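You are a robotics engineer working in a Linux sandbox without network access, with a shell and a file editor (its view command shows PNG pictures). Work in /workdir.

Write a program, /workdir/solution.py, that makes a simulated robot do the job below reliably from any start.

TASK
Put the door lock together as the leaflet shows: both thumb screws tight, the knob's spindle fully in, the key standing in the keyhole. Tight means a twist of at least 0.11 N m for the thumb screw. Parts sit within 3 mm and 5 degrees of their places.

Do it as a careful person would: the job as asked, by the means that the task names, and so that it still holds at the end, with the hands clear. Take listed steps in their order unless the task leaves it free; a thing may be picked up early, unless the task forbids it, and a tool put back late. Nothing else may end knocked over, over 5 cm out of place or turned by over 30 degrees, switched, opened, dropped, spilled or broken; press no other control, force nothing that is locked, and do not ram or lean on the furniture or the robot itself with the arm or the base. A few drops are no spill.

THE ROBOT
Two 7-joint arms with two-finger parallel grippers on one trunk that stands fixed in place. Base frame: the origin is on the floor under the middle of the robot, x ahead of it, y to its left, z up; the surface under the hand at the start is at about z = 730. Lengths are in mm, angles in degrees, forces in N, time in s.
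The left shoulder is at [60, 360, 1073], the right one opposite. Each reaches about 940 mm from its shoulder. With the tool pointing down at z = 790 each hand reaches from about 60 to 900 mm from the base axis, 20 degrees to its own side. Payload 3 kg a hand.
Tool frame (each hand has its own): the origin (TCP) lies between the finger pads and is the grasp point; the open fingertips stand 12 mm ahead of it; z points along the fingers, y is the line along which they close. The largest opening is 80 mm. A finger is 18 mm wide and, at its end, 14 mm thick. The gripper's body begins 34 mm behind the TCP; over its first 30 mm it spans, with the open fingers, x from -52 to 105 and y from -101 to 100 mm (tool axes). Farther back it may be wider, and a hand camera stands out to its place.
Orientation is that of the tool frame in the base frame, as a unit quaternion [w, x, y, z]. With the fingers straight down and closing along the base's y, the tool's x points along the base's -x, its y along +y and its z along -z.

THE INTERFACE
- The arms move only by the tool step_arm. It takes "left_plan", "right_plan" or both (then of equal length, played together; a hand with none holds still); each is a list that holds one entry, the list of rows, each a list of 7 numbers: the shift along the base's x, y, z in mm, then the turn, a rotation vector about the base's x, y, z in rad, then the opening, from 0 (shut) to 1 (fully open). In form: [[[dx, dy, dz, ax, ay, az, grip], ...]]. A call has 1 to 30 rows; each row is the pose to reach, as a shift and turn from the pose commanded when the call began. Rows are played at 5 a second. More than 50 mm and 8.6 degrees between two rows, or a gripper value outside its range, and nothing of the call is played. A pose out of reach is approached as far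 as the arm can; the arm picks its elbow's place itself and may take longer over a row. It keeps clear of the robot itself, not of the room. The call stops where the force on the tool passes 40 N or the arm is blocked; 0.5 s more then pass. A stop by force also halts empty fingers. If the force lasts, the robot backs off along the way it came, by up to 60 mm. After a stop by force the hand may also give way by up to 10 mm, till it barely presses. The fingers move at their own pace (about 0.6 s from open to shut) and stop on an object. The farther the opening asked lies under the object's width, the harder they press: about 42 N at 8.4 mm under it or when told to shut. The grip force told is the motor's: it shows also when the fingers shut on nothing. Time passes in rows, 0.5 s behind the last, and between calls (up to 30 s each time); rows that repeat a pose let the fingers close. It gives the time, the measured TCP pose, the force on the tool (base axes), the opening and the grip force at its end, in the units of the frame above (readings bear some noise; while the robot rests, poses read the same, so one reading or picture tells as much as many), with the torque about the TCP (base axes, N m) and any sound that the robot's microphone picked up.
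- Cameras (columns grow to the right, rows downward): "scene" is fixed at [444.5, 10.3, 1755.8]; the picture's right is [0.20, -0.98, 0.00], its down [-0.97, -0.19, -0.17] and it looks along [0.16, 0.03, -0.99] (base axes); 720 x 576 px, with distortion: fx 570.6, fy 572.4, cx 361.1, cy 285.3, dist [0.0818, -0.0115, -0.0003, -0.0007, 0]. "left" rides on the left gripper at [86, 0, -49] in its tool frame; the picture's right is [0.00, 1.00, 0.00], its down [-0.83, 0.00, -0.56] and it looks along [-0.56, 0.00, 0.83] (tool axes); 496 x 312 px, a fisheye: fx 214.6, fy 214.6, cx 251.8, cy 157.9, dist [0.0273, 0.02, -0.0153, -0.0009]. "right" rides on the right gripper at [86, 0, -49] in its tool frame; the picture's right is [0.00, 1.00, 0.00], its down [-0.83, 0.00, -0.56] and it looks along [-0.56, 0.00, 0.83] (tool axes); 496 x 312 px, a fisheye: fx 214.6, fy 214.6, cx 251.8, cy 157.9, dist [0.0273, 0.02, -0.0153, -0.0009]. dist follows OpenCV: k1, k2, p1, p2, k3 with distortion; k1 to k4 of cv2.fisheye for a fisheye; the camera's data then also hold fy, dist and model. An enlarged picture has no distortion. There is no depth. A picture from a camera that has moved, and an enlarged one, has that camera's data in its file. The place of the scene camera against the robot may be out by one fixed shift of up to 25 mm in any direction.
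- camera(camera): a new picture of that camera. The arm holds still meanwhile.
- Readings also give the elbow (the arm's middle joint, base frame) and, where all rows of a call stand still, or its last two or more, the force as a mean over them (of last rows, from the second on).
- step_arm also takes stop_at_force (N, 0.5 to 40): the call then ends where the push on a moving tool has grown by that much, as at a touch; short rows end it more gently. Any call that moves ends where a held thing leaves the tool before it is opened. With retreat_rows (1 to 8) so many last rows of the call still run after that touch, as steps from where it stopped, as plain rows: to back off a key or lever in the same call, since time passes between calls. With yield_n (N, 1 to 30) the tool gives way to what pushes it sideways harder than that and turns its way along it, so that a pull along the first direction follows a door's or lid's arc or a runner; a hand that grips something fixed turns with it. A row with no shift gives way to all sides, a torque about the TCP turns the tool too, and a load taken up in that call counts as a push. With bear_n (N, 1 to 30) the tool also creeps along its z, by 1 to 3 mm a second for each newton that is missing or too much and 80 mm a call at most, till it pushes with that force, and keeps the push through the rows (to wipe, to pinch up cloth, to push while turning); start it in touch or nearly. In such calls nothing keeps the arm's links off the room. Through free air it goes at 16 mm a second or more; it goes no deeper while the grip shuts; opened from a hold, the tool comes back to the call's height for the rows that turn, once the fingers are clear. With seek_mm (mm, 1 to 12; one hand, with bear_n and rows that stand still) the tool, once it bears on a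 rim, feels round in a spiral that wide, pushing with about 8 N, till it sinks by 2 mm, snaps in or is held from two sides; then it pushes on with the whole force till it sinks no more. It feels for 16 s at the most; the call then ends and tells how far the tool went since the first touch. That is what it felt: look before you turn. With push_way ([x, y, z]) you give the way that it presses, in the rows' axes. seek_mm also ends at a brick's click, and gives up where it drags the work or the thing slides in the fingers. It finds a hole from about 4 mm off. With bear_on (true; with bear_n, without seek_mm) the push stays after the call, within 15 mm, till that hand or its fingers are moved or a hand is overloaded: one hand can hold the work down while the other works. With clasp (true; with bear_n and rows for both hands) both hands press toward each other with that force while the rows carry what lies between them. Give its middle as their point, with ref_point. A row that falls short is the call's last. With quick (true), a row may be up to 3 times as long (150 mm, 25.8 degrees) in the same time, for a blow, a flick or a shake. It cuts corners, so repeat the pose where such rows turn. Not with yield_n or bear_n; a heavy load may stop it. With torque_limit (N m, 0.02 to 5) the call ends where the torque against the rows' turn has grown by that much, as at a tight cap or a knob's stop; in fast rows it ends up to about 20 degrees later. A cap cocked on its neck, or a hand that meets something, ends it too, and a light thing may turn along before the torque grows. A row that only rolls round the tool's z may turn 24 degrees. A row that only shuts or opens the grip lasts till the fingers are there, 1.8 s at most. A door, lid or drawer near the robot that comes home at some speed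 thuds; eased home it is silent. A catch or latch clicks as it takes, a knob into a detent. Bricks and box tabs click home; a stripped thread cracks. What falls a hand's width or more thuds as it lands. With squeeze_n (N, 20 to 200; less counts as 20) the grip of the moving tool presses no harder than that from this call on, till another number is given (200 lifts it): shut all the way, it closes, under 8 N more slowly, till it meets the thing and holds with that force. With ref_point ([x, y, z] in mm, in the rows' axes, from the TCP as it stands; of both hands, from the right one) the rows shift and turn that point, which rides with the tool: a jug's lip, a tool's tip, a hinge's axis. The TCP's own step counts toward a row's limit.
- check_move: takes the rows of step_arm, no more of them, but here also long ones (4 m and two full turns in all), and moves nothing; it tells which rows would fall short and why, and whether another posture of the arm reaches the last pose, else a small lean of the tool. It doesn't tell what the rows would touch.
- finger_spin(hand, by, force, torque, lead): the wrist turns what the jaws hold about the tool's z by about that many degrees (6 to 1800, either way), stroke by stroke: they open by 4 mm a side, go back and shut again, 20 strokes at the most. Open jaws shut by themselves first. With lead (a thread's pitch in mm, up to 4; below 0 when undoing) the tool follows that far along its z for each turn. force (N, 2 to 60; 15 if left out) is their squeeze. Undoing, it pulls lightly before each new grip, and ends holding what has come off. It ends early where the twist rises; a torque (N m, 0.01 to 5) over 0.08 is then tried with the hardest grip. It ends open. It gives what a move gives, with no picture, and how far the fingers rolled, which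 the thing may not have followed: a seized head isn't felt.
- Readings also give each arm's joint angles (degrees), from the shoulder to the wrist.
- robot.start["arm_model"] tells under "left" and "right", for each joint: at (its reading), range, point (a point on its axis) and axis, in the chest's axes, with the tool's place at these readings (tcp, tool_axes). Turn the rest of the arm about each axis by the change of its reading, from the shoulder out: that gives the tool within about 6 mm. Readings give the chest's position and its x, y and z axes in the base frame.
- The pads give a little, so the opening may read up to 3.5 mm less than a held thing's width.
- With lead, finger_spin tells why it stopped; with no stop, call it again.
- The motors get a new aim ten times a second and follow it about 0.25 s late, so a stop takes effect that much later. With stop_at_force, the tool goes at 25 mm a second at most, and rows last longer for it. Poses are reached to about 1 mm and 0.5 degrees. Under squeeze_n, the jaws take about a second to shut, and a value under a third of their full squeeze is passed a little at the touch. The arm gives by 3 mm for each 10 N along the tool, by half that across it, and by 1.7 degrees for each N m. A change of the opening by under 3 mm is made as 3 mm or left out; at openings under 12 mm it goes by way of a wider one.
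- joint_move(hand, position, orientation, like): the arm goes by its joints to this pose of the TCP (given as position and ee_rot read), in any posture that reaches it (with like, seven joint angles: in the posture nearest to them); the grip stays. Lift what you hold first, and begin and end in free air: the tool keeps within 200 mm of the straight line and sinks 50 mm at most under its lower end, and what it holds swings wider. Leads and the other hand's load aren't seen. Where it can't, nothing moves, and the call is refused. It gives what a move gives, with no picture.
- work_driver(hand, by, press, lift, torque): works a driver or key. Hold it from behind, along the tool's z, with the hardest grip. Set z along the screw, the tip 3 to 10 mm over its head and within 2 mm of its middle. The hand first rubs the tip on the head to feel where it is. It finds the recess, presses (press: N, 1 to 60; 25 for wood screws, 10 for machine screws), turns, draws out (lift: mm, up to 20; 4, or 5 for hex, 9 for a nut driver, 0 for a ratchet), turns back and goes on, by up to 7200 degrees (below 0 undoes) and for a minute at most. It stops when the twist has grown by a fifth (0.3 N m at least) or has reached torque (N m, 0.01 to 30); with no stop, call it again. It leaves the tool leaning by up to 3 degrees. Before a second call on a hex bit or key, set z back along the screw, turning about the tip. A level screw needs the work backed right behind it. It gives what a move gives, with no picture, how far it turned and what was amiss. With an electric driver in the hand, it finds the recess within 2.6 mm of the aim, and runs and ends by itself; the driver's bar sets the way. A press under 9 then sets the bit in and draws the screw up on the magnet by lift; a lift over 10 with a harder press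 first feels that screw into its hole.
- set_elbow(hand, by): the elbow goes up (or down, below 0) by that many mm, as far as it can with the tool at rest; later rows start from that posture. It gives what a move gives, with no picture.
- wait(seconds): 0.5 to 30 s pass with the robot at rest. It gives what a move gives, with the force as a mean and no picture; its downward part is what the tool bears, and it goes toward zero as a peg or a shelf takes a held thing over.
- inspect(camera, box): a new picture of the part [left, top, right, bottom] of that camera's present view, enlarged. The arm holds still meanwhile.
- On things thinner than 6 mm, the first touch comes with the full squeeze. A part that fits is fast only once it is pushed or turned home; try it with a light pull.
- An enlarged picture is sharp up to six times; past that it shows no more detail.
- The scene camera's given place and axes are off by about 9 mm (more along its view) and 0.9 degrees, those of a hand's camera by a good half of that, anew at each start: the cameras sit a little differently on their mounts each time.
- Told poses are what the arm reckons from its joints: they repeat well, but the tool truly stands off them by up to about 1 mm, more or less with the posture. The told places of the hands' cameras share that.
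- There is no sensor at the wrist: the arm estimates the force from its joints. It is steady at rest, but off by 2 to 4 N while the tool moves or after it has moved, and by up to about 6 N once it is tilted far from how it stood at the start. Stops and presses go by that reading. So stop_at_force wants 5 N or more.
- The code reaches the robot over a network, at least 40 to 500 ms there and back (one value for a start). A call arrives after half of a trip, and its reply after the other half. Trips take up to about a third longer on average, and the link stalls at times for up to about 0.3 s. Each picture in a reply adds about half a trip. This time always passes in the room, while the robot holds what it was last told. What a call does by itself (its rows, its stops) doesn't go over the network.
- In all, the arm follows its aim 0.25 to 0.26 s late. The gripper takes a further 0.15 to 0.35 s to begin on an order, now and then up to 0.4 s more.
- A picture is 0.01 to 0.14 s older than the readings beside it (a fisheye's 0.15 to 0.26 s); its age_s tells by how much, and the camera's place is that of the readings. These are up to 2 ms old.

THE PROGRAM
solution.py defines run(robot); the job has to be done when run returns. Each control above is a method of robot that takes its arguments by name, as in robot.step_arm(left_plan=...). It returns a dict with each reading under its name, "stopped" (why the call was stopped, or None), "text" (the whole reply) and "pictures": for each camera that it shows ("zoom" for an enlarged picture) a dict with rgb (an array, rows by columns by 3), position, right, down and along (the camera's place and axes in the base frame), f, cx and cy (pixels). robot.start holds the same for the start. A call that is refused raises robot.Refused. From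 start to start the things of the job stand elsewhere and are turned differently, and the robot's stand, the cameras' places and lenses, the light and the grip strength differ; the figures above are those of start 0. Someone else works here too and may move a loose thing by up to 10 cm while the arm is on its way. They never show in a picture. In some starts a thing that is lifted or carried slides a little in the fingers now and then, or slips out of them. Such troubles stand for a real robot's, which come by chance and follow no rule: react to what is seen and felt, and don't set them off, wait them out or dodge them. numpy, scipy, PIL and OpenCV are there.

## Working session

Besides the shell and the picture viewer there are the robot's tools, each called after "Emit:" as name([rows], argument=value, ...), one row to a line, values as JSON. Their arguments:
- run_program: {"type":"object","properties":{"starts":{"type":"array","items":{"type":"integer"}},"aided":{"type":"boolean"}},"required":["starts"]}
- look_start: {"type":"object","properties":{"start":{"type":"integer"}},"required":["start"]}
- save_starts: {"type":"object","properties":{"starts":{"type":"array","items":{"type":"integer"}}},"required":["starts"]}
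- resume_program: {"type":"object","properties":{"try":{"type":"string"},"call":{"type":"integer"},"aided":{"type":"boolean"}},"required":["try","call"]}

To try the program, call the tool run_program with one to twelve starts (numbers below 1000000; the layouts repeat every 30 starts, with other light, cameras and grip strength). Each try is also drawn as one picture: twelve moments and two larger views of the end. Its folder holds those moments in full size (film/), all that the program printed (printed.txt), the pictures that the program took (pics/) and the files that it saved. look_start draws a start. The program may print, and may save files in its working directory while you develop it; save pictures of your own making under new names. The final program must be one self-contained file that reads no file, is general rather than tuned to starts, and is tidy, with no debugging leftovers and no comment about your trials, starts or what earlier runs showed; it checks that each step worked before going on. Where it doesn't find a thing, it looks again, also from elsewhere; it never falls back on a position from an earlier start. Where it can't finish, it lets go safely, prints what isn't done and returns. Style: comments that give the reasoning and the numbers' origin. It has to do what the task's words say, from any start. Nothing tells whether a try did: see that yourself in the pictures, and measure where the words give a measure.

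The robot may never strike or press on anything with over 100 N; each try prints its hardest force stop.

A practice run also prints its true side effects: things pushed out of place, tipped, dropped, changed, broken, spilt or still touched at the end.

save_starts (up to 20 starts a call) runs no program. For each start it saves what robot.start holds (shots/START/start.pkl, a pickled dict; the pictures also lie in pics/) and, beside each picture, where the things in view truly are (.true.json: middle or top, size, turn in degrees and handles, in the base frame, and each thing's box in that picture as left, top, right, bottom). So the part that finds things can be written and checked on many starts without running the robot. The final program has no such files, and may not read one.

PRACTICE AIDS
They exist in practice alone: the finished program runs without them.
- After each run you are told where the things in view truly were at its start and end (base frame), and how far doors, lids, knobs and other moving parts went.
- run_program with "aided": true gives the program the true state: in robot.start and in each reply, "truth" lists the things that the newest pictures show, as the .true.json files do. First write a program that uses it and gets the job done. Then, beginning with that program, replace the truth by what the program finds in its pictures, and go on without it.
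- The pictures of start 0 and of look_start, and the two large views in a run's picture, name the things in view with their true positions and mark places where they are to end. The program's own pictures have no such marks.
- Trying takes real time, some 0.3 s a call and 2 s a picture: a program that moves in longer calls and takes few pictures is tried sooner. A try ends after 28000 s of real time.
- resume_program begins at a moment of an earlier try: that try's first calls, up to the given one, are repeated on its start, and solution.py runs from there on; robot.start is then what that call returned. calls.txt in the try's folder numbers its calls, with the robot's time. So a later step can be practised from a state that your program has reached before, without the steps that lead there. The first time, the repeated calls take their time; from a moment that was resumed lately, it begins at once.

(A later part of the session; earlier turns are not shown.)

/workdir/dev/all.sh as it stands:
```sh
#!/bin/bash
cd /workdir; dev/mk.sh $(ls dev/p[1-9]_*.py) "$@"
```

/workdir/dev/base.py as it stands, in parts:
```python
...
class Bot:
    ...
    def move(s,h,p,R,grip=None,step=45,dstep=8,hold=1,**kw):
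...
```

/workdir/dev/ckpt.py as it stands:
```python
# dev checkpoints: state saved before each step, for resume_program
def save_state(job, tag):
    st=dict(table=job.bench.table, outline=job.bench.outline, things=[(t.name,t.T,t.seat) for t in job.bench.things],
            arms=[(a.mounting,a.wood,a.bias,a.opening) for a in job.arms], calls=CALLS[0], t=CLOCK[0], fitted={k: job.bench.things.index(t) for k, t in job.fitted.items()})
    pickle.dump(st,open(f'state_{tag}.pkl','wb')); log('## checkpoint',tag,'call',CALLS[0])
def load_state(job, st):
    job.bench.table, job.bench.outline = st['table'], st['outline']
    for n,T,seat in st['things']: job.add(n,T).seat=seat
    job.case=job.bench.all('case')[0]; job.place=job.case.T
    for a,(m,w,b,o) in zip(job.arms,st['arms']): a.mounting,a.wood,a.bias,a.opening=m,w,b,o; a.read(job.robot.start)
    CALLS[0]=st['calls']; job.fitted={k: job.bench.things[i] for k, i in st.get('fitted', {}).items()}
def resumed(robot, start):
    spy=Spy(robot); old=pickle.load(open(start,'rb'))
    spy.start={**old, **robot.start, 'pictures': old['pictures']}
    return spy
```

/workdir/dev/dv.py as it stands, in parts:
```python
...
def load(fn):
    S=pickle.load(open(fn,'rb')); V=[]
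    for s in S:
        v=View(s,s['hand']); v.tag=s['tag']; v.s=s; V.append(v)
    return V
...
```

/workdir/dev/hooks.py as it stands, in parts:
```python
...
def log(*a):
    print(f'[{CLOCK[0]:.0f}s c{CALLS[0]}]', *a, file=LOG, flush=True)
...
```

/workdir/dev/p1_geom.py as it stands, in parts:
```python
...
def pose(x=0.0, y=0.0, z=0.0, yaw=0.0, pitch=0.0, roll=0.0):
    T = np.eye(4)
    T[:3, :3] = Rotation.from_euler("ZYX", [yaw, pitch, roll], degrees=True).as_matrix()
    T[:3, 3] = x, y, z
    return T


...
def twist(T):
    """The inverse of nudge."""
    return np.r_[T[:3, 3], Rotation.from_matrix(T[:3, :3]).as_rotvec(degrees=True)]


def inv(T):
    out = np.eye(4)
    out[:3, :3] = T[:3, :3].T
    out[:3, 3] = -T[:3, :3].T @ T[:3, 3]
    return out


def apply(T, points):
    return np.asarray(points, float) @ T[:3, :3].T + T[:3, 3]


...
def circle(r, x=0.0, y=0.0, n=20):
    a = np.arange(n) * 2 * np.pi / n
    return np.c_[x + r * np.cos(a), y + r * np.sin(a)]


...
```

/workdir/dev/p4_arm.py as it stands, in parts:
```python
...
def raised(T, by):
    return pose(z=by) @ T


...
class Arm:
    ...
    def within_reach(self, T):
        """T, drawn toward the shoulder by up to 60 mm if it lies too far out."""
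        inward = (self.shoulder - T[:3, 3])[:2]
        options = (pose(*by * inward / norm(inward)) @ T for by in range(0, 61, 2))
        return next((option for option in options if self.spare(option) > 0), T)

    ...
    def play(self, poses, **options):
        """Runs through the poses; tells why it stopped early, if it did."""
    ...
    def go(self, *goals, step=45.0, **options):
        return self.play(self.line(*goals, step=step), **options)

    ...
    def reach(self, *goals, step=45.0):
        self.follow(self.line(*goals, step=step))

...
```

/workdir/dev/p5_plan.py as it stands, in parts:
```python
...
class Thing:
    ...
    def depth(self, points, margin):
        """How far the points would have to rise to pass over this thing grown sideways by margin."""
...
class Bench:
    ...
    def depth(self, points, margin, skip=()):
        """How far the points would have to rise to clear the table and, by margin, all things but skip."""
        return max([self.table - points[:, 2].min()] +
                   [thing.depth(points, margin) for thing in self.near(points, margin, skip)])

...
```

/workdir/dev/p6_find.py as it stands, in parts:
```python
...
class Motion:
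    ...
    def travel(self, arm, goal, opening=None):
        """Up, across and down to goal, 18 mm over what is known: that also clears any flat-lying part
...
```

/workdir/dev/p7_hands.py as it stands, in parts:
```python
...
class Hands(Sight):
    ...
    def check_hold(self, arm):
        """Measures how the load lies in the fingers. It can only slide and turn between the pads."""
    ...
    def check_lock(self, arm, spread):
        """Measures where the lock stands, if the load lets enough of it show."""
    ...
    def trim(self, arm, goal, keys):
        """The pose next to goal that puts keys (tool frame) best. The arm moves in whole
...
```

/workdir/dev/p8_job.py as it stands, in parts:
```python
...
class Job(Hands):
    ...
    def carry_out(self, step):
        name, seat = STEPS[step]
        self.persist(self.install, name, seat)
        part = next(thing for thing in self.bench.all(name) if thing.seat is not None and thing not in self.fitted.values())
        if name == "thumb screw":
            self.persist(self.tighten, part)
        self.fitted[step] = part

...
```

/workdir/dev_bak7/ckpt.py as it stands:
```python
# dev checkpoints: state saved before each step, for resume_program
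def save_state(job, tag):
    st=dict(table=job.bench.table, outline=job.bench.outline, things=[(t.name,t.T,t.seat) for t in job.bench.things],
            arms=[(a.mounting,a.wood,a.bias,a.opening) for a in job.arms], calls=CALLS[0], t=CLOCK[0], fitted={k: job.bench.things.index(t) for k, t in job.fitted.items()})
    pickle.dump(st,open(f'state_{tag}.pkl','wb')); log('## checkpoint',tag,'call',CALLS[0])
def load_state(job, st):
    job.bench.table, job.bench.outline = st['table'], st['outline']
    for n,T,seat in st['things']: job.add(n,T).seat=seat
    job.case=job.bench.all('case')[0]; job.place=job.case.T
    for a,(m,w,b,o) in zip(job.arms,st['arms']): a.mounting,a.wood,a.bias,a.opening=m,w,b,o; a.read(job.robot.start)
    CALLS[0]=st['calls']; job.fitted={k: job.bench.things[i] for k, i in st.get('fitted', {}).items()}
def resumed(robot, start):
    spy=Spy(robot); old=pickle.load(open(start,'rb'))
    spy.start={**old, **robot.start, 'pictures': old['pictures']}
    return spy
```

```bash
cd /workdir && cat > dev/e16.py <<'E'

def trial_insert(self, move, seat):
    arm, thing = move.arm, move.arm.load
    def tool(height, aside=(0, 0)):
        return raised(self.case.T @ pose(*aside) @ seat, height) @ inv(arm.hold)
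    def check(spread):
        self.check_hold(arm); self.check_lock(arm, spread)
    clear = max(0, self.bench.depth(apply(self.case.T @ seat, thing.kind.skin), 4, [thing])) + 4
    self.travel(arm, arm.within_reach(tool(clear + 15)))
    check((2, 2, 1, 0.15, 0.15, 1))
    for k, aside in enumerate([(1.3,0),(0,1.2),(0,-1.2),(1.0,1.0),(-1.1,-0.9),(1.8,0)]*2):
        arm.reach(tool(clear), step=15)
        check((0.6, 0.6, 0.4, 0.1, 0.1, 0.5))
        goal = self.trim(arm, tool(move.drop, aside), apply(arm.hold, thing.kind.keys))
        arm.go(raised(goal, round(arm.T[2, 3] - goal[2, 3])))
        c0=self.case.T.copy(); t0=CLOCK[0]
        landed = arm.go(goal, step=2, stop_at_force=7) and arm.T[2, 3] > goal[2, 3] + 2
        z0=arm.T[2,3]-goal[2,3]
        if landed:
            if k<6:
                here=arm.T
                arm.play([here]*2+[pose(*xy)@here for r in (1.0,1.7) for xy in circle(r,n=10)]+[here]*4, bear_n=6, push_way=[0,0,-1])
            else:
                arm.play([arm.T] * 2, bear_n=7, seek_mm=2, push_way=[0, 0, -1])
        f=arm.reply[arm.name+'_contact_force']
        check((2,2, 0.4, 0.1, 0.1, 1.5))
        over = apply(inv(self.case.T) @ thing.T, thing.kind.keys) - apply(seat, thing.kind.keys)
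        log('TRIAL', thing.name, k, aside, 'landed', bool(landed), round(z0,1), 'now', round(arm.T[2,3]-goal[2,3],1), 'over', over[:,2], 'case moved', twist(inv(c0)@self.case.T), 'f', f, 'dt', round(CLOCK[0]-t0))
        arm.reach(raised(arm.T, max(0, clear - over[:, 2].min())), step=4)
    _ins(self, move, seat)
_ins=Job.insert; Job.insert=trial_insert
def run(robot):
    t = robot.start['t']
    n, k = (127, 4) if t < 300 else (121, 5)
    job = Job(resumed(robot, f'/workdir/shots/{n % 30}/start.pkl'))
    load_state(job, pickle.load(open(f'/workdir/runs/030_start{n}/state_{k}.pkl','rb')))
    job.carry_out(k)
    job.carry_out(k + 1)
E
dev/all.sh dev/hooks.py dev/ckpt.py dev/e16.py; sed -n 140,363p dev/p5_plan.py
```

```text
    def near(self, points, within, skip=()):
        low, high = points[:, :2].min(0), points[:, :2].max(0)
        return [thing for thing in self.things if thing not in skip and
                norm(thing.middle[:2] - np.clip(thing.middle[:2], low, high)) < thing.shape.radius + within]

    def depth(self, points, margin, skip=()):
        """How far the points would have to rise to clear the table and, by margin, all things but skip."""
        return max([self.table - points[:, 2].min()] +
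                   [thing.depth(points, margin) for thing in self.near(points, margin, skip)])

    def inset(self, points):
        """How far the points lie inside the table's edge."""
        hull = cv2.convexHull(np.float32(points[:, :2]))[:, 0]
        return min(cv2.pointPolygonTest(self.outline, (float(x), float(y)), True) for x, y in hull)

    def room(self, T, width, skip, gaps):
        """(cost, opening) for a hand that comes straight down to T around skip, or None if there is no room.
        gaps are the spaces beside each pad to try; tight ones go with small margins and cost more."""
        if tilt_of(T) < 94:
            return None
        body = apply(T, HAND_POINTS)
        for cost, side, margin in zip((0, 1.5, 4), gaps, (4, 2, 1)):
            if (self.depth(apply(T, finger_points(width + 2 * side)), margin, skip) < -0.75
                    and self.depth(body, 2 + 3 * margin, skip) < -1 - margin):
                return cost, width + 2 * side
        return None

    @staticmethod
    def strain(arm, T):
        """The cost of working near the end of the reach (infinite beyond it)."""
        spare = min(arm.spare(T), arm.spare(raised(T, 40)))
        return max(0.0, 15 - spare) / 2 if spare > 1 else math.inf

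    def usable(self, thing):
        """The grasps whose fingers meet the thing, as it lies, at the meant faces only."""
        return [grasp for grasp in thing.kind.grasps if tilt_of(thing.T @ grasp.T) >= 130 and thing.depth(
            apply(thing.T @ grasp.T, np.r_[finger_points(grasp.width + 2.6), HAND_POINTS]), 0) < 0]

    def improvised(self, thing):
        """Grasps for a thing that lies anyhow: from above around one of its spans, as deep as the fingers get."""
        grasps, axes = [], thing.T[:3, :3]
        for a, b, width, across in thing.kind.spans:
            span, length = apply(thing.T, np.linspace(a, b, 20)), norm(np.subtract(b, a))
            level = np.cross(axes[:, 2], [0, 0, 1])
            lines = ([axes[:, across]] if across else [level / norm(level)] if norm(level) > 0.3
                     else circle(1, n=12)[:6] @ axes[:, :2].T)
            lines = [sign * line for line in lines for sign in (1, -1) if abs(line[2]) < 0.4]
            for (x, y, z), lean, shift in itertools.product(lines, LEANS, range(-12, 13, 4)):
                T = (pose(*span.mean(0), math.degrees(math.atan2(-x, y)), 0, math.degrees(math.asin(z)))
                     @ pose(shift, pitch=180 + lean) @ pose(z=-3))
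                fingers, body = apply(T, np.r_[finger_points(width + 2.6), finger_points(width + 4)]), apply(T, HAND_POINTS)
                T = raised(T, max(0, thing.depth(np.r_[fingers, body], 0) + 0.3,
                                  self.depth(fingers, 1, [thing]) + 0.8, self.depth(body, 5, [thing]) + 2.1))
                local = apply(inv(T), span)
                held = length * np.mean((np.abs(local[:, 0]) < 9) & (np.abs(local[:, 2] - 3.2) < 9.3))
                if held > 3.5:
                    grasps.append(Grasp(inv(thing.T) @ T, width, 4 + abs(lean) / 20 + 8 * max(0, 1 - held / min(length, 12))))
        return grasps

    def takes(self, thing):
        """Ways to take a thing where it lies, the best first."""
        moves = []
        for grasps in (self.usable, self.improvised):
            for grasp in grasps(thing):
                strains = [self.strain(arm, thing.T @ grasp.T) for arm in self.arms]
                room = min(strains) < math.inf and self.room(thing.T @ grasp.T, grasp.width, [thing], (4.5, 3, 2))
                if room:
                    moves += [Move(grasp.cost + room[0] + strain + self.whim(), arm, grasp, room[1])
                              for arm, strain in zip(self.arms, strains) if strain < math.inf]
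            if moves and tilt_of(thing.T) < 8:
                break
        return sorted(moves, key=lambda move: move.cost)

    def release(self, arm, thing, grasp, goal, drops, gone=()):
        """(cost, drop) of letting go of thing at goal, or None."""
        options = []
        for drop in drops:
            T = raised(goal, drop) @ grasp.T
            strain = self.strain(arm, T)
            room = strain < math.inf and self.room(T, grasp.width, [thing, *gone], (1.5, 1.2, 1))
            if room:
                options.append((strain + room[0] + 0.6 * drop, drop))
        return min(options, default=None)

    def cheapest(self, thing, takes, goals, drops, gone=()):
        """The best Move that ends at one of the goals, or None."""
        best = None
        for take in takes:
            for goal in goals:
                if best and take.cost >= best.cost:
                    return best
                release = self.release(take.arm, thing, take.grasp, goal, drops, gone)
                if release and (not best or take.cost + release[0] < best.cost):
                    best = Move(take.cost + release[0], take.arm, take.grasp, take.opening, goal, release[1])
        return best

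    def free_places(self, thing, rest, around):
        """Poses of thing, lying as rest says, with 12 mm of bare table about it; those near around first."""
        lying = pose(*-apply(rest, thing.shape.middle)[:2]) @ rest
        low, high = self.outline.reshape(-1, 2).min(0), self.outline.reshape(-1, 2).max(0)
        spots = np.mgrid[low[0]:high[0]:30, low[1]:high[1]:30].reshape(2, -1).T
        for x, y in spots[np.argsort(np.linalg.norm(spots - around[:2], axis=1))]:
            centre = np.array([[x, y, self.table + 1]])
            if self.inset(centre) > 25 and self.depth(centre, 20, [thing]) < 0 and min(
                    norm((centre[0] - arm.shoulder)[:2]) for arm in self.arms) < 830:
                for yaw in range(0, 360, 45):
                    T = pose(x, y, self.table, yaw) @ lying
                    points = apply(raised(T, 1), thing.kind.skin)
                    shadow = points * [1, 1, 0] + [0, 0, self.table + 1]
                    if (self.inset(points) > 15 and self.depth(shadow, 12, [thing]) < 0
                            and not self.covers(thing, T) and not (self.reserved and self.reserved.depth(shadow, 0) > 0)):
                        yield T

    def covers(self, thing, T, others=None):
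        """Whether the outline of thing at T goes around the middle of another."""
        hull = cv2.convexHull(np.float32(apply(T, thing.kind.skin)[:, :2]))
        return any(cv2.pointPolygonTest(hull, tuple(map(float, other.middle[:2])), False) > 0
                   for other in others or self.things if other is not thing)

    def detour(self, thing, takes, around, onward=lambda T: 0, rest=np.eye(4)):
        """The best Move to a free place on the table. onward(T) tells the cost of going on from there."""
        best, found = None, 0
        for T in itertools.islice(self.free_places(thing, rest, around), 400):
            later = onward(T) + norm(T[:2, 3] - around[:2]) / 100 + self.whim()
            if later < (best.cost if best else math.inf):
                move = self.cheapest(thing, takes[:16], [T], (0.5, 2.5))
                if move and (not best or move.cost + later < best.cost):
                    best, move.cost = move, move.cost + later
            found += best is not None
            if found > 40:
                break
        return best

    def clearing(self, thing):
        """A spot near by that has free table all around it and lies well within an arm's reach."""
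        spots = np.mgrid[500:900:20, -500:500:20].reshape(2, -1).T
        free = cdist(spots, np.vstack([other.points[::3, :2] for other in self.things if other is not thing])).min(1)
        free = np.minimum(free, [1.5 * self.inset(spot[None]) for spot in spots])
        far = cdist(spots, [arm.shoulder[:2] for arm in self.arms]).min(1)
        cost = np.maximum(130 - free, 0) + np.maximum(far - 620, 0) / 2 + np.linalg.norm(spots - thing.middle[:2], axis=1) / 15
        return spots[cost.argmin()]

    def righting(self, thing, takes, ups=None):
        """The Move that turns a thing as far toward its proper lie (one of ups pointing up) as the hand's room
        over the table allows. Let go there, it tips the rest of the way, or into a lie that is nearer to it."""
        ups = next(np.array(given) for given in (ups, thing.kind.lies, [(0, 0, 1)]) if given is not None)
        lean, roll = np.radians(np.mgrid[-60:85:3, -60:61:4].reshape(2, -1))
        skyward = np.c_[np.sin(lean) * np.cos(roll), np.sin(roll), -np.cos(lean) * np.cos(roll)]  # in the tool frame
        body, options = (HAND_POINTS @ skyward.T).min(0), []
        for take in takes:
            lowest = (apply(inv(take.grasp.T), thing.shape.points) @ skyward.T).min(0)
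            fingers = (finger_points(take.grasp.width + 3)[::2] @ skyward.T).min(0)
            own = skyward @ take.grasp.T[:3, :3].T
            miss = np.degrees(np.arccos(np.clip((own @ ups.T).max(1), -1, 1))) + 4 * skyward[:, 2]
            miss[(fingers < lowest) | (body < lowest + 3) | (skyward[:, 2] > -0.1)] = np.inf
            options.append((miss.min() + take.cost, take, own[miss.argmin()]))
        around = self.clearing(thing)
        moves = (self.detour(thing, [take], around, rest=thing.shape.resting(up))
                 for _, take, up in sorted(options, key=lambda option: option[0])[:6])
        return next((move for move in moves if move), None)

    def route(self, thing, seats):
        """(move, whether it ends at one of the seats): the way there, or else to a place for a better hold."""
        kind, takes = thing.kind, self.takes(thing)
        if kind.lies is not None:
            direct = self.cheapest(thing, takes, seats, kind.drops)
            return direct or self.righting(thing, takes), bool(direct)
        grasps = [grasp for grasp in kind.grasps if kind.goes_in_by(grasp)]
        direct = self.cheapest(thing, [take for take in takes if kind.goes_in_by(take.grasp)], seats, kind.drops)
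        if direct and direct.cost < 9:
            return direct, True
        endings = []
        for grasp, arm in itertools.product(grasps, self.arms):
            ending = len(endings) < 24 and self.cheapest(thing, [Move(grasp.cost, arm, grasp, 0)], seats, thing.kind.drops)
            endings += [ending] if ending else []
        endings.sort(key=lambda ending: ending.cost)

        def onward(T):
            least = math.inf
            for ending in endings:
                cost = ending.cost + self.strain(ending.arm, T @ ending.grasp.T)
                room = cost < least and self.room(T @ ending.grasp.T, ending.grasp.width, [thing], (4.5, 3, 2))
                least = min(least, cost + room[0]) if room else least
            return least

        if not endings or not takes:
            return direct, True
        detour = tilt_of(thing.T) < 80 and self.detour(thing, takes, (thing.middle + seats[0][:3, 3]) / 2, onward)
        if direct and not (detour and detour.cost - takes[0].cost + 5 < direct.cost):
            return direct, True
        return detour or self.righting(thing, takes), False

    def workplace(self, case):
        """(pose, loose things in the way) for the case: in both arms' reach, with room for the hand about it."""
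        floor = cloud(12, (-80, 104, -59, 66, 1), (-80, 104, -59, 66, 1.1))  # the case, and fingers at the noses
        grips = np.array([(*at, 30) for at in (*BOSSES, HUB, KEYHOLE, (87, -13), (87, 34))])
        others = [thing for thing in self.things if thing is not case and thing.seat is None]
        # The palm passes 48 mm over the table and reaches 116 mm from the TCP.
        tall = [(thing, thing.points[thing.points[:, 2] > self.table + 48][::3, :2]) for thing in others]
        places = [case.T] + [pose(x, y, self.table, yaw) for x in range(540, 740, 12)
                             for y in range(-180, 181, 15) for yaw in range(0, 360, 30)]
        ranked = []
        for T in places:
            spare = min(798 - np.linalg.norm(apply(T, grips)[:, :2] - arm.shoulder[:2], axis=1).max() for arm in self.arms)
            if spare > 0:
                ranked.append((max(0, 30 - spare) / 3 + (T is not case.T) * (4 + norm(T[:2, 3] - case.T[:2, 3]) / 100), T))
        best, takes = (math.inf, None, []), self.takes(case)[:10]
        for cost, T in sorted(ranked, key=lambda entry: entry[0]):
            if cost >= best[0]:
                break
            cost += max(0, 20 - self.inset(apply(T, floor[:, :] * [0.95, 0.9, 1]))) ** 2 / 20
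            apart = {thing: cdist(apply(T, grips)[:, :2], top).min(1) for thing, top in tall if len(top)}
            cramped = {thing: max(0, 135 - d.min()) / 4 if d[:2].min() > 112 else math.inf for thing, d in apart.items()}
            cost += sum(value for thing, value in cramped.items() if thing.name != "knob")
            if cost < best[0]:
                blocking = [thing for thing in self.near(apply(T, floor), 10, [case])
                            if thing in others and thing.depth(apply(T, floor), 8) > 0]
                blocking += [thing for thing, value in cramped.items() if thing.name == "knob" and value > 3]
                cost += sum(8 if thing.name in LOOSE else math.inf for thing in set(blocking))
                if cost < best[0] and (T is case.T or self.cheapest(case, takes, [T], [0], blocking)):
                    best = cost, T, list(dict.fromkeys(blocking))
        return best[1:]
```

Emit:
resume_program(try="030_start127", call=172)

```text
start 127: the program crashed; ended at 2238 s after 1287 calls; force stops 0; side effects: rim follower is still touched; picture: runs/032_start127/film.png
truly, at the start (base frame, mm): lock case middle [649.0, -1.0, 742.0], turned 87.0 degrees; dead bolt middle [703.0, 180.0, 737.0], turned 74.0 degrees; latch bolt middle [657.0, 400.0, 737.0], turned -129.0 degrees; square-holed follower middle [599.0, 162.0, 739.0], turned -66.0 degrees; latch spring middle [808.0, 20.0, 737.0], turned 2.0 degrees; lock lever middle [803.0, 359.0, 751.0], turned -2.0 degrees; lock lever middle [801.0, 304.0, 751.0], turned -2.0 degrees; lock lever middle [798.0, 249.0, 751.0], turned -2.0 degrees; lock cover middle [792.0, -241.0, 751.0], turned -106.0 degrees; door knob middle [574.0, -297.0, 767.0], turned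 89.0 degrees; iron key middle [665.0, -302.0, 774.0], turned -87.0 degrees; thumb screw middle [661.0, -212.0, 767.0], turned -87.0 degrees; thumb screw middle [663.0, -257.0, 767.0], turned -87.0 degrees; screw holder middle [664.0, -287.0, 748.0], turned -87.0 degrees; cover holder middle [794.0, -167.0, 739.0], turned -109.0 degrees; lever holder middle [804.0, 304.0, 740.0], turned -92.0 degrees
truly, at the end (base frame, mm): lock case middle [639.0, 5.0, 742.0], turned 83.0 degrees; dead bolt middle [658.0, 32.0, 740.0], turned 83.0 degrees; latch bolt middle [610.0, 24.0, 740.0], turned 83.0 degrees; square-holed follower middle [614.0, -27.0, 746.0], turned 82.0 degrees; latch spring middle [808.0, 20.0, 737.0], turned 2.0 degrees; lock lever middle [653.0, 12.0, 737.0], turned 82.0 degrees; lock lever middle [653.0, 12.0, 740.0], turned 83.0 degrees; lock lever middle [654.0, 12.0, 743.0], turned 82.0 degrees; lock cover middle [792.0, -241.0, 751.0], turned -106.0 degrees; door knob middle [574.0, -297.0, 767.0], turned 89.0 degrees; iron key middle [665.0, -302.0, 774.0], turned -87.0 degrees; thumb screw middle [661.0, -212.0, 767.0], turned -87.0 degrees; thumb screw middle [663.0, -257.0, 767.0], turned -87.0 degrees; cover holder middle [794.0, -167.0, 739.0], turned -109.0 degrees; screw holder middle [664.0, -287.0, 748.0], turned -87.0 degrees; lever holder middle [804.0, 304.0, 740.0], turned -92.0 degrees
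Trying again: the right hand did not get where it was sent (None).
Trying again: the follower is not where it was.
Trying again: the left hand did not get where it was sent (None).
Trying again: the right hand did not get where it was sent (None).
Trying again: the right hand did not get where it was sent (None).
Trying again: the left hand did not get where it was sent (None).
Trying again: the left hand did not get where it was sent (None).
Trying again: the left hand did not get where it was sent (None).
Trying again: the left hand did not get where it was sent (None).
Trying again: the left hand did not get where it was sent (None).
Trying again: the right hand did not get where it was sent (None).
Trying again: the right hand did not get where it was sent (None).
Traceback (most recent call last):
  File "solution.py", line 2273, in run
    job.carry_out(k + 1)
    ~~~~~~~~~~~~~^^^^^^^
  File "solution.py", line 2198, in g
    r = f(s, *a, **k)
  File "solution.py", line 2088, in carry_out
    self.persist(self.install, name, seat)
    ~~~~~~~~~~~~^^^^^^^^^^^^^^^^^^^^^^^^^^
  File "solution.py", line 1913, in persist
    raise Stuck(last)
<run_path>.Stuck: the right hand did not get where it was sent (None)
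```

```bash
cd /workdir && grep -E 'TRIAL|TROUBLE|seated|went since|bear_n' runs/032_start127/log.txt | cut -c1-260
```

```text
[295s c193] TRIAL latch bolt 0 (1.3, 0) landed True 18.4 now 18.5 over [18.38 18.32] case moved [-0.14 -0.09  0.04 -0.   -0.    0.03] f [-0.8, 0.7, 4.1] dt 8
[307s c203] TRIAL latch bolt 1 (0, 1.2) landed True 18.3 now 2.6 over [2.78 2.87] case moved [ 0.61  0.77  0.   -0.02 -0.03  0.3 ] f [-0.6, -1.5, 0.0] dt 8
[321s c213] TRIAL latch bolt 2 (0, -1.2) landed True 18.7 now 6.7 over [6.5  6.43] case moved [ 0.03 -0.79  0.13 -0.02 -0.03 -0.47] f [0.8, 0.5, 0.4] dt 8
[334s c222] TRIAL latch bolt 3 (1.0, 1.0) landed True 18.1 now 17.7 over [18.32 18.03] case moved [ 0.1   0.1  -0.07  0.    0.    0.06] f [1.1, -0.9, 5.2] dt 8
[347s c232] TRIAL latch bolt 4 (-1.1, -0.9) landed True 18.3 now 9.7 over [9.84 9.56] case moved [-0.3  -0.47  0.06 -0.   -0.01 -0.18] f [-0.2, 0.9, 0.8] dt 8
[361s c241] TRIAL latch bolt 5 (1.8, 0) landed True 18.1 now 17.9 over [18.51 18.03] case moved [ 0.05  0.16  0.06 -0.    0.    0.04] f [1.8, -0.7, 4.8] dt 8
[373s c248]   ! step_arm {'bear_n': 7, 'seek_mm': 2, 'push_way': [0, 0, -1]} the left tool went since the first touch: [-1.6, -2.4, -17.9] | stopped in row 2 (left hand): it sank and bears again, or is held from two sides; the commanded pose is now the measure
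[373s c251] TRIAL latch bolt 6 (1.3, 0) landed True 17.6 now 0.1 over [0.15 0.06] case moved [ 0.17  0.88  0.03 -0.01 -0.02  0.62] f [0.6, 0.0, 1.1] dt 7
[387s c258]   ! step_arm {'bear_n': 7, 'seek_mm': 2, 'push_way': [0, 0, -1]} the left tool went since the first touch: [0.9, -1.0, -18.5] | stopped in row 2 (left hand): it sank and bears again, or is held from two sides; the commanded pose is now the measured
[387s c261] TRIAL latch bolt 7 (0, 1.2) landed True 18.1 now -0.2 over [4.01 0.28] case moved [-0.11  0.12  0.28  0.    0.    0.3 ] f [1.3, 1.4, 1.1] dt 8
[400s c267]   ! step_arm {'bear_n': 7, 'seek_mm': 2, 'push_way': [0, 0, -1]} the left tool went since the first touch: [-0.9, -1.7, -17.9] | stopped in row 2 (left hand): it sank and bears again, or is held from two sides; the commanded pose is now the measure
[400s c270] TRIAL latch bolt 8 (0, -1.2) landed True 18.7 now 0.7 over [0.25 0.18] case moved [-0.24 -0.07 -0.09  0.01 -0.    0.32] f [1.5, -0.1, 1.6] dt 8
[414s c277]   ! step_arm {'bear_n': 7, 'seek_mm': 2, 'push_way': [0, 0, -1]} the left tool went since the first touch: [0.0, -2.1, -18.1] | stopped in row 2 (left hand): it sank and bears again, or is held from two sides; the commanded pose is now the measured
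[414s c280] TRIAL latch bolt 9 (1.0, 1.0) landed True 17.9 now -0.3 over [0.74 0.22] case moved [-0.12  0.21  0.1   0.   -0.01  0.34] f [0.0, 1.0, 0.1] dt 8
[423s c289] TRIAL latch bolt 10 (-1.1, -0.9) landed False 0.3 now 0.4 over [0.9  0.52] case moved [ 0.02 -0.32  0.2  -0.03 -0.02 -0.21] f [1.4, -0.1, -0.2] dt 3
[437s c296]   ! step_arm {'bear_n': 7, 'seek_mm': 2, 'push_way': [0, 0, -1]} the left tool went since the first touch: [-1.8, -2.3, -17.8] | stopped in row 2 (left hand): it sank and bears again, or is held from two sides; the commanded pose is now the measure
[437s c299] TRIAL latch bolt 11 (1.8, 0) landed True 18.4 now 0.6 over [0.12 0.22] case moved [ 0.31  0.99  0.04  0.01 -0.    0.66] f [0.5, -0.4, 1.0] dt 8
[456s c315] seated latch bolt [-0.59 -0.36  0.52  0.23 -0.17 -0.18]
[498s c346] TRIAL follower 0 (1.3, 0) landed True 3.7 now 3.6 over [4.01 4.06] case moved [ 0.11  0.06  0.03 -0.   -0.01  0.03] f [-2.8, -0.9, 5.5] dt 8
[513s c361] TRIAL follower 1 (0, 1.2) landed True 3.0 now 0.0 over [0.3  0.33] case moved [ 0.28  0.11 -0.09  0.   -0.   -0.08] f [0.1, -0.9, 5.1] dt 8
[528s c376] TRIAL follower 2 (0, -1.2) landed True 3.7 now 3.8 over [3.89 3.86] case moved [-0.18 -0.58  0.04  0.    0.    0.18] f [3.0, 0.4, 5.8] dt 8
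[538s c390] TRIAL follower 3 (1.0, 1.0) landed False 3.8 now 3.8 over [3.98 3.98] case moved [-0.03  0.02 -0.   -0.   -0.    0.01] f [0.0, -1.6, 5.6] dt 2
[547s c404] TRIAL follower 4 (-1.1, -0.9) landed False 3.9 now 3.6 over [3.96 3.96] case moved [ 0.13  0.08 -0.09  0.    0.    0.01] f [-1.7, -2.3, 4.0] dt 2
[562s c419] TRIAL follower 5 (1.8, 0) landed True 4.1 now 3.9 over [3.91 3.93] case moved [-0.06 -0.16 -0.14  0.02  0.   -0.01] f [1.1, -1.6, 4.6] dt 8
[588s c429]   ! step_arm {'bear_n': 7, 'seek_mm': 2, 'push_way': [0, 0, -1]} the right tool went since the first touch: [-2.1, -1.5, -3.8]
[588s c434] TRIAL follower 6 (1.3, 0) landed True 4.0 now 0.0 over [0.32 0.39] case moved [-1.84  1.28  0.08  0.01  0.   -0.68] f [-1.2, -0.9, 6.4] dt 19
[615s c444]   ! step_arm {'bear_n': 7, 'seek_mm': 2, 'push_way': [0, 0, -1]} the right tool went since the first touch: [1.4, -2.4, -3.6]
[615s c449] TRIAL follower 7 (0, 1.2) landed True 3.5 now 0.2 over [0.45 0.49] case moved [-1.73 -0.08 -0.01  0.    0.01 -0.17] f [0.0, 3.6, 6.5] dt 19
[618s c450] TROUBLE the right hand did not get where it was sent (None)
[686s c476] TROUBLE the follower is not where it was
[808s c535] TRIAL follower 0 (1.3, 0) landed False 3.7 now 3.4 over [3.84 3.85] case moved [-0.13  0.02 -0.1   0.    0.01 -0.  ] f [-0.6, 0.0, 5.8] dt 2
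[816s c545] TRIAL follower 1 (0, 1.2) landed False 3.3 now 3.2 over [3.82 3.82] case moved [-0.17  0.11 -0.12  0.01  0.   -0.  ] f [-0.3, 0.3, 5.3] dt 2
[830s c556] TRIAL follower 2 (0, -1.2) landed True 4.0 now 3.5 over [3.54 3.43] case moved [-0.62 -1.42 -0.11  0.    0.02  0.49] f [0.0, -0.6, 5.6] dt 8
[838s c566] TRIAL follower 3 (1.0, 1.0) landed False 3.4 now 3.5 over [3.64 3.62] case moved [ 0.15 -0.11 -0.01 -0.    0.01 -0.02] f [0.0, -1.4, 5.1] dt 2
[851s c579] TRIAL follower 4 (-1.1, -0.9) landed True 4.2 now 0.4 over [0.07 0.08] case moved [-0.93 -0.06  0.01  0.02  0.01  0.08] f [0.0, 2.0, 6.7] dt 8
[866s c592] TRIAL follower 5 (1.8, 0) landed True 3.6 now -0.0 over [0.01 0.01] case moved [ 0.3  -0.07 -0.06  0.    0.    0.  ] f [0.5, -0.2, 5.0] dt 8
[874s c604] TRIAL follower 6 (1.3, 0) landed False 3.4 now 3.5 over [3.58 3.57] case moved [ 0.34  0.05 -0.08  0.01  0.01 -0.01] f [-0.3, 0.3, 6.8] dt 2
[883s c616] TRIAL follower 7 (0, 1.2) landed False 0.2 now 0.8 over [0.2 0.2] case moved [-0.26 -0.1   0.26 -0.01 -0.    0.03] f [0.6, -0.1, 0.4] dt 2
[909s c624]   ! step_arm {'bear_n': 7, 'seek_mm': 2, 'push_way': [0, 0, -1]} the left tool went since the first touch: [-5.6, 1.7, -3.6]
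[909s c627] TRIAL follower 8 (0, -1.2) landed True 3.1 now -0.3 over [0.1  0.08] case moved [ 0.13  2.47  0.09 -0.01 -0.01 -1.39] f [-1.7, -3.9, 7.9] dt 19
[911s c628] TROUBLE the left hand did not get where it was sent (None)
[1006s c674] TRIAL follower 0 (1.3, 0) landed True 4.0 now 3.9 over [4.14 4.15] case moved [ 0.37  0.02  0.06 -0.01 -0.    0.03] f [-0.9, -1.8, 5.2] dt 8
[1019s c685] TRIAL follower 1 (0, 1.2) landed True 4.0 now 0.4 over [0.62 0.58] case moved [ 0.02  0.15  0.17 -0.01 -0.01 -0.14] f [2.5, -1.9, 5.7] dt 8
[1033s c696] TRIAL follower 2 (0, -1.2) landed True 4.3 now 4.0 over [4.12 4.08] case moved [ 0.01 -0.23 -0.01 -0.01 -0.01 -0.  ] f [0.2, -1.2, 4.6] dt 8
[1046s c707] TRIAL follower 3 (1.0, 1.0) landed True 3.8 now 3.8 over [4.02 4.04] case moved [ 0.47 -0.34  0.09 -0.01  0.01  0.1 ] f [1.8, -0.5, 6.5] dt 8
[1060s c718] TRIAL follower 4 (-1.1, -0.9) landed True 4.0 now 4.0 over [4.11 4.12] case moved [ 0.1  -0.08  0.01 -0.   -0.01  0.  ] f [1.3, -1.5, 5.2] dt 8
[1074s c729] TRIAL follower 5 (1.8, 0) landed True 3.7 now 3.8 over [4.12 4.1 ] case moved [ 0.17 -0.03 -0.09 -0.01  0.01  0.01] f [2.3, -0.9, 3.8] dt 8
[1098s c737]   ! step_arm {'bear_n': 7, 'seek_mm': 2, 'push_way': [0, 0, -1]} the right tool went since the first touch: [-1.8, 4.2, -3.6]
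[1098s c740] TRIAL follower 6 (1.3, 0) landed True 4.2 now 0.6 over [0.56 0.54] case moved [ 4.64  1.16  0.    0.   -0.01 -1.03] f [-0.8, -7.2, 9.3] dt 19
[1101s c741] TROUBLE the right hand did not get where it was sent (None)
[1194s c796] TRIAL follower 0 (1.3, 0) landed False 3.7 now 3.8 over [4.06 4.08] case moved [ 0.1  -0.09 -0.04 -0.02 -0.   -0.03] f [0.3, -1.1, 3.6] dt 2
[1211s c815] TRIAL follower 1 (0, 1.2) landed True 3.7 now 0.3 over [0.62 0.63] case moved [-0.07  0.08  0.11 -0.01 -0.   -0.04] f [1.6, -1.3, 7.0] dt 8
[1227s c834] TRIAL follower 2 (0, -1.2) landed True 4.6 now 4.6 over [4.   3.97] case moved [-0.07  0.22  0.13  0.   -0.02  0.06] f [-0.7, -1.1, 6.6] dt 8
[1231s c835] TROUBLE the right hand did not get where it was sent (None)
[1344s c884] TRIAL follower 0 (1.3, 0) landed True 3.8 now 0.5 over [-0.03 -0.02] case moved [ 0.39 -0.08 -0.06 -0.01 -0.   -0.16] f [0.6, -0.7, 5.5] dt 8
[1358s c895] TRIAL follower 1 (0, 1.2) landed True 3.0 now 1.2 over [1.95 3.13] case moved [ 0.31  1.22 -0.28  0.01 -0.   -0.48] f [2.0, 0.0, 6.7] dt 8
[1361s c896] TROUBLE the left hand did not get where it was sent (None)
[1460s c947] TRIAL follower 0 (1.3, 0) landed False 0.3 now 0.1 over [0.1 0.1] case moved [-0.23  0.19 -0.02 -0.01 -0.02 -0.01] f [0.4, 0.8, 2.0] dt 2
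[1475s c962] TRIAL follower 1 (0, 1.2) landed True 3.4 now -0.1 over [0.15 0.17] case moved [-0.13  0.65 -0.13 -0.   -0.02 -0.33] f [1.9, 0.3, 5.8] dt 8
[1491s c977] TRIAL follower 2 (0, -1.2) landed True 4.0 now 3.8 over [3.76 3.73] case moved [ 0.34 -0.   -0.15 -0.01  0.    0.01] f [2.7, -0.1, 5.7] dt 8
[1494s c978] TROUBLE the left hand did not get where it was sent (None)
[1587s c1029] TRIAL follower 0 (1.3, 0) landed True 4.4 now 0.7 over [0.69 0.7 ] case moved [ 0.09  0.06 -0.01  0.02  0.03 -0.03] f [0.2, -1.1, 4.8] dt 8
[1596s c1043] TRIAL follower 1 (0, 1.2) landed False 3.8 now 4.0 over [3.98 3.98] case moved [-0.02 -0.02  0.09  0.    0.02 -0.09] f [-1.3, -0.5, 5.3] dt 2
[1605s c1057] TRIAL follower 2 (0, -1.2) landed False 4.0 now 4.0 over [4.02 3.99] case moved [-0.07 -0.06  0.06  0.01  0.02 -0.02] f [1.4, -1.7, 6.2] dt 2
[1608s c1058] TROUBLE the left hand did not get where it was sent (None)
[1711s c1111] TRIAL follower 0 (1.3, 0) landed True 3.5 now -0.2 over [0.13 0.12] case moved [-0.16 -0.16 -0.11 -0.02 -0.01  0.01] f [-0.1, -0.3, 5.2] dt 8
[1720s c1125] TRIAL follower 1 (0, 1.2) landed False 3.6 now 3.6 over [3.53 3.59] case moved [-0.31 -0.3  -0.05 -0.   -0.   -0.  ] f [1.5, 0.5, 6.3] dt 2
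[1724s c1126] TROUBLE the left hand did not get where it was sent (None)
[1806s c1177] TRIAL follower 0 (1.3, 0) landed False 3.4 now 3.4 over [3.52 3.51] case moved [-0.   -0.08  0.16 -0.01  0.01  0.01] f [1.7, 0.4, 5.9] dt 2
[1821s c1192] TRIAL follower 1 (0, 1.2) landed True 4.1 now 0.3 over [0.1  0.04] case moved [-0.12  0.61 -0.07  0.02 -0.   -0.16] f [1.6, 0.2, 5.0] dt 8
[1830s c1206] TRIAL follower 2 (0, -1.2) landed False 0.7 now 0.5 over [0.25 0.26] case moved [ 0.14 -0.13  0.13 -0.02  0.01  0.03] f [2.0, -0.8, -0.8] dt 2
[1840s c1220] TRIAL follower 3 (1.0, 1.0) landed False 3.7 now 3.8 over [3.71 3.71] case moved [0.3  0.4  0.1  0.01 0.01 0.05] f [2.0, -1.1, 3.8] dt 2
[1843s c1221] TROUBLE the left hand did not get where it was sent (None)
[1932s c1265] TRIAL follower 0 (1.3, 0) landed True 3.8 now 4.1 over [3.86 3.84] case moved [ 0.02 -0.07  0.18 -0.01 -0.02  0.04] f [0.5, -1.0, 5.4] dt 8
[1940s c1275] TRIAL follower 1 (0, 1.2) landed False 0.5 now 0.4 over [0.48 0.46] case moved [ 0.17 -0.31 -0.01 -0.01 -0.    0.04] f [2.6, 1.5, 2.4] dt 2
[1954s c1286] TRIAL follower 2 (0, -1.2) landed True 4.5 now 4.4 over [4.08 4.04] case moved [ 0.17 -0.19  0.01 -0.01  0.    0.03] f [1.0, -0.1, 4.7] dt 8
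[1968s c1297] TRIAL follower 3 (1.0, 1.0) landed True 3.6 now 0.3 over [0.66 0.62] case moved [ 0.26 -0.24  0.07 -0.01 -0.   -0.01] f [0.4, -2.5, 5.6] dt 8
[1982s c1308] TRIAL follower 4 (-1.1, -0.9) landed True 4.2 now 3.5 over [4.11 4.12] case moved [ 0.01 -0.3   0.02 -0.01 -0.01  0.08] f [-1.3, -0.1, 5.2] dt 8
[1996s c1319] TRIAL follower 5 (1.8, 0) landed True 4.9 now 4.7 over [4.4  4.41] case moved [ 0.17  0.06 -0.09 -0.   -0.01  0.01] f [2.1, -0.4, 4.9] dt 8
[2020s c1326]   ! step_arm {'bear_n': 7, 'seek_mm': 2, 'push_way': [0, 0, -1]} the right tool went since the first touch: [-2.0, -0.8, -3.5]
[2020s c1329] TRIAL follower 6 (1.3, 0) landed True 3.9 now 0.6 over [0.6 0.6] case moved [-0.25  1.26  0.08  0.   -0.01 -0.29] f [-1.7, 0.7, 5.2] dt 20
[2045s c1337]   ! step_arm {'bear_n': 7, 'seek_mm': 2, 'push_way': [0, 0, -1]} the right tool went since the first touch: [1.7, -0.9, -3.3]
[2045s c1340] TRIAL follower 7 (0, 1.2) landed True 3.6 now 0.4 over [0.61 0.6 ] case moved [-0.23 -0.47  0.04 -0.01  0.    0.17] f [-3.0, 2.1, 7.2] dt 19
[2070s c1348]   ! step_arm {'bear_n': 7, 'seek_mm': 2, 'push_way': [0, 0, -1]} the right tool went since the first touch: [-3.2, 0.6, -3.6]
[2070s c1351] TRIAL follower 8 (0, -1.2) landed True 4.5 now 0.9 over [0.38 0.34] case moved [-0.32  1.42 -0.06 -0.    0.   -0.66] f [-2.5, -3.2, 4.3] dt 19
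[2095s c1359]   ! step_arm {'bear_n': 7, 'seek_mm': 2, 'push_way': [0, 0, -1]} the right tool went since the first touch: [1.8, 0.0, -3.4]
[2095s c1362] TRIAL follower 9 (1.0, 1.0) landed True 3.3 now 0.2 over [0.42 0.39] case moved [ 1.61 -0.66  0.24 -0.01 -0.   -0.34] f [-0.7, 5.4, 7.1] dt 19
[2098s c1363] TROUBLE the right hand did not get where it was sent (None)
[2191s c1414] TRIAL follower 0 (1.3, 0) landed True 4.0 now 3.9 over [3.97 3.98] case moved [-0.22  0.14 -0.09  0.   -0.01  0.01] f [-0.4, -4.1, 6.0] dt 8
[2206s c1429] TRIAL follower 1 (0, 1.2) landed True 3.7 now 0.2 over [0.29 0.29] case moved [ 0.01  0.11  0.21  0.01  0.01 -0.16] f [-0.3, -0.8, 5.5] dt 8
[2220s c1443] TRIAL follower 2 (0, -1.2) landed True 4.1 now 0.3 over [0.19 0.22] case moved [ 0.13 -0.42  0.26  0.01  0.    0.15] f [-1.3, -3.3, 5.2] dt 9
[2235s c1458] TRIAL follower 3 (1.0, 1.0) landed True 4.1 now 0.4 over [0.29 0.29] case moved [-0.01 -0.1   0.13  0.01 -0.01 -0.04] f [-1.1, -3.0, 6.8] dt 8
[2238s c1459] TROUBLE the right hand did not get where it was sent (None)
```

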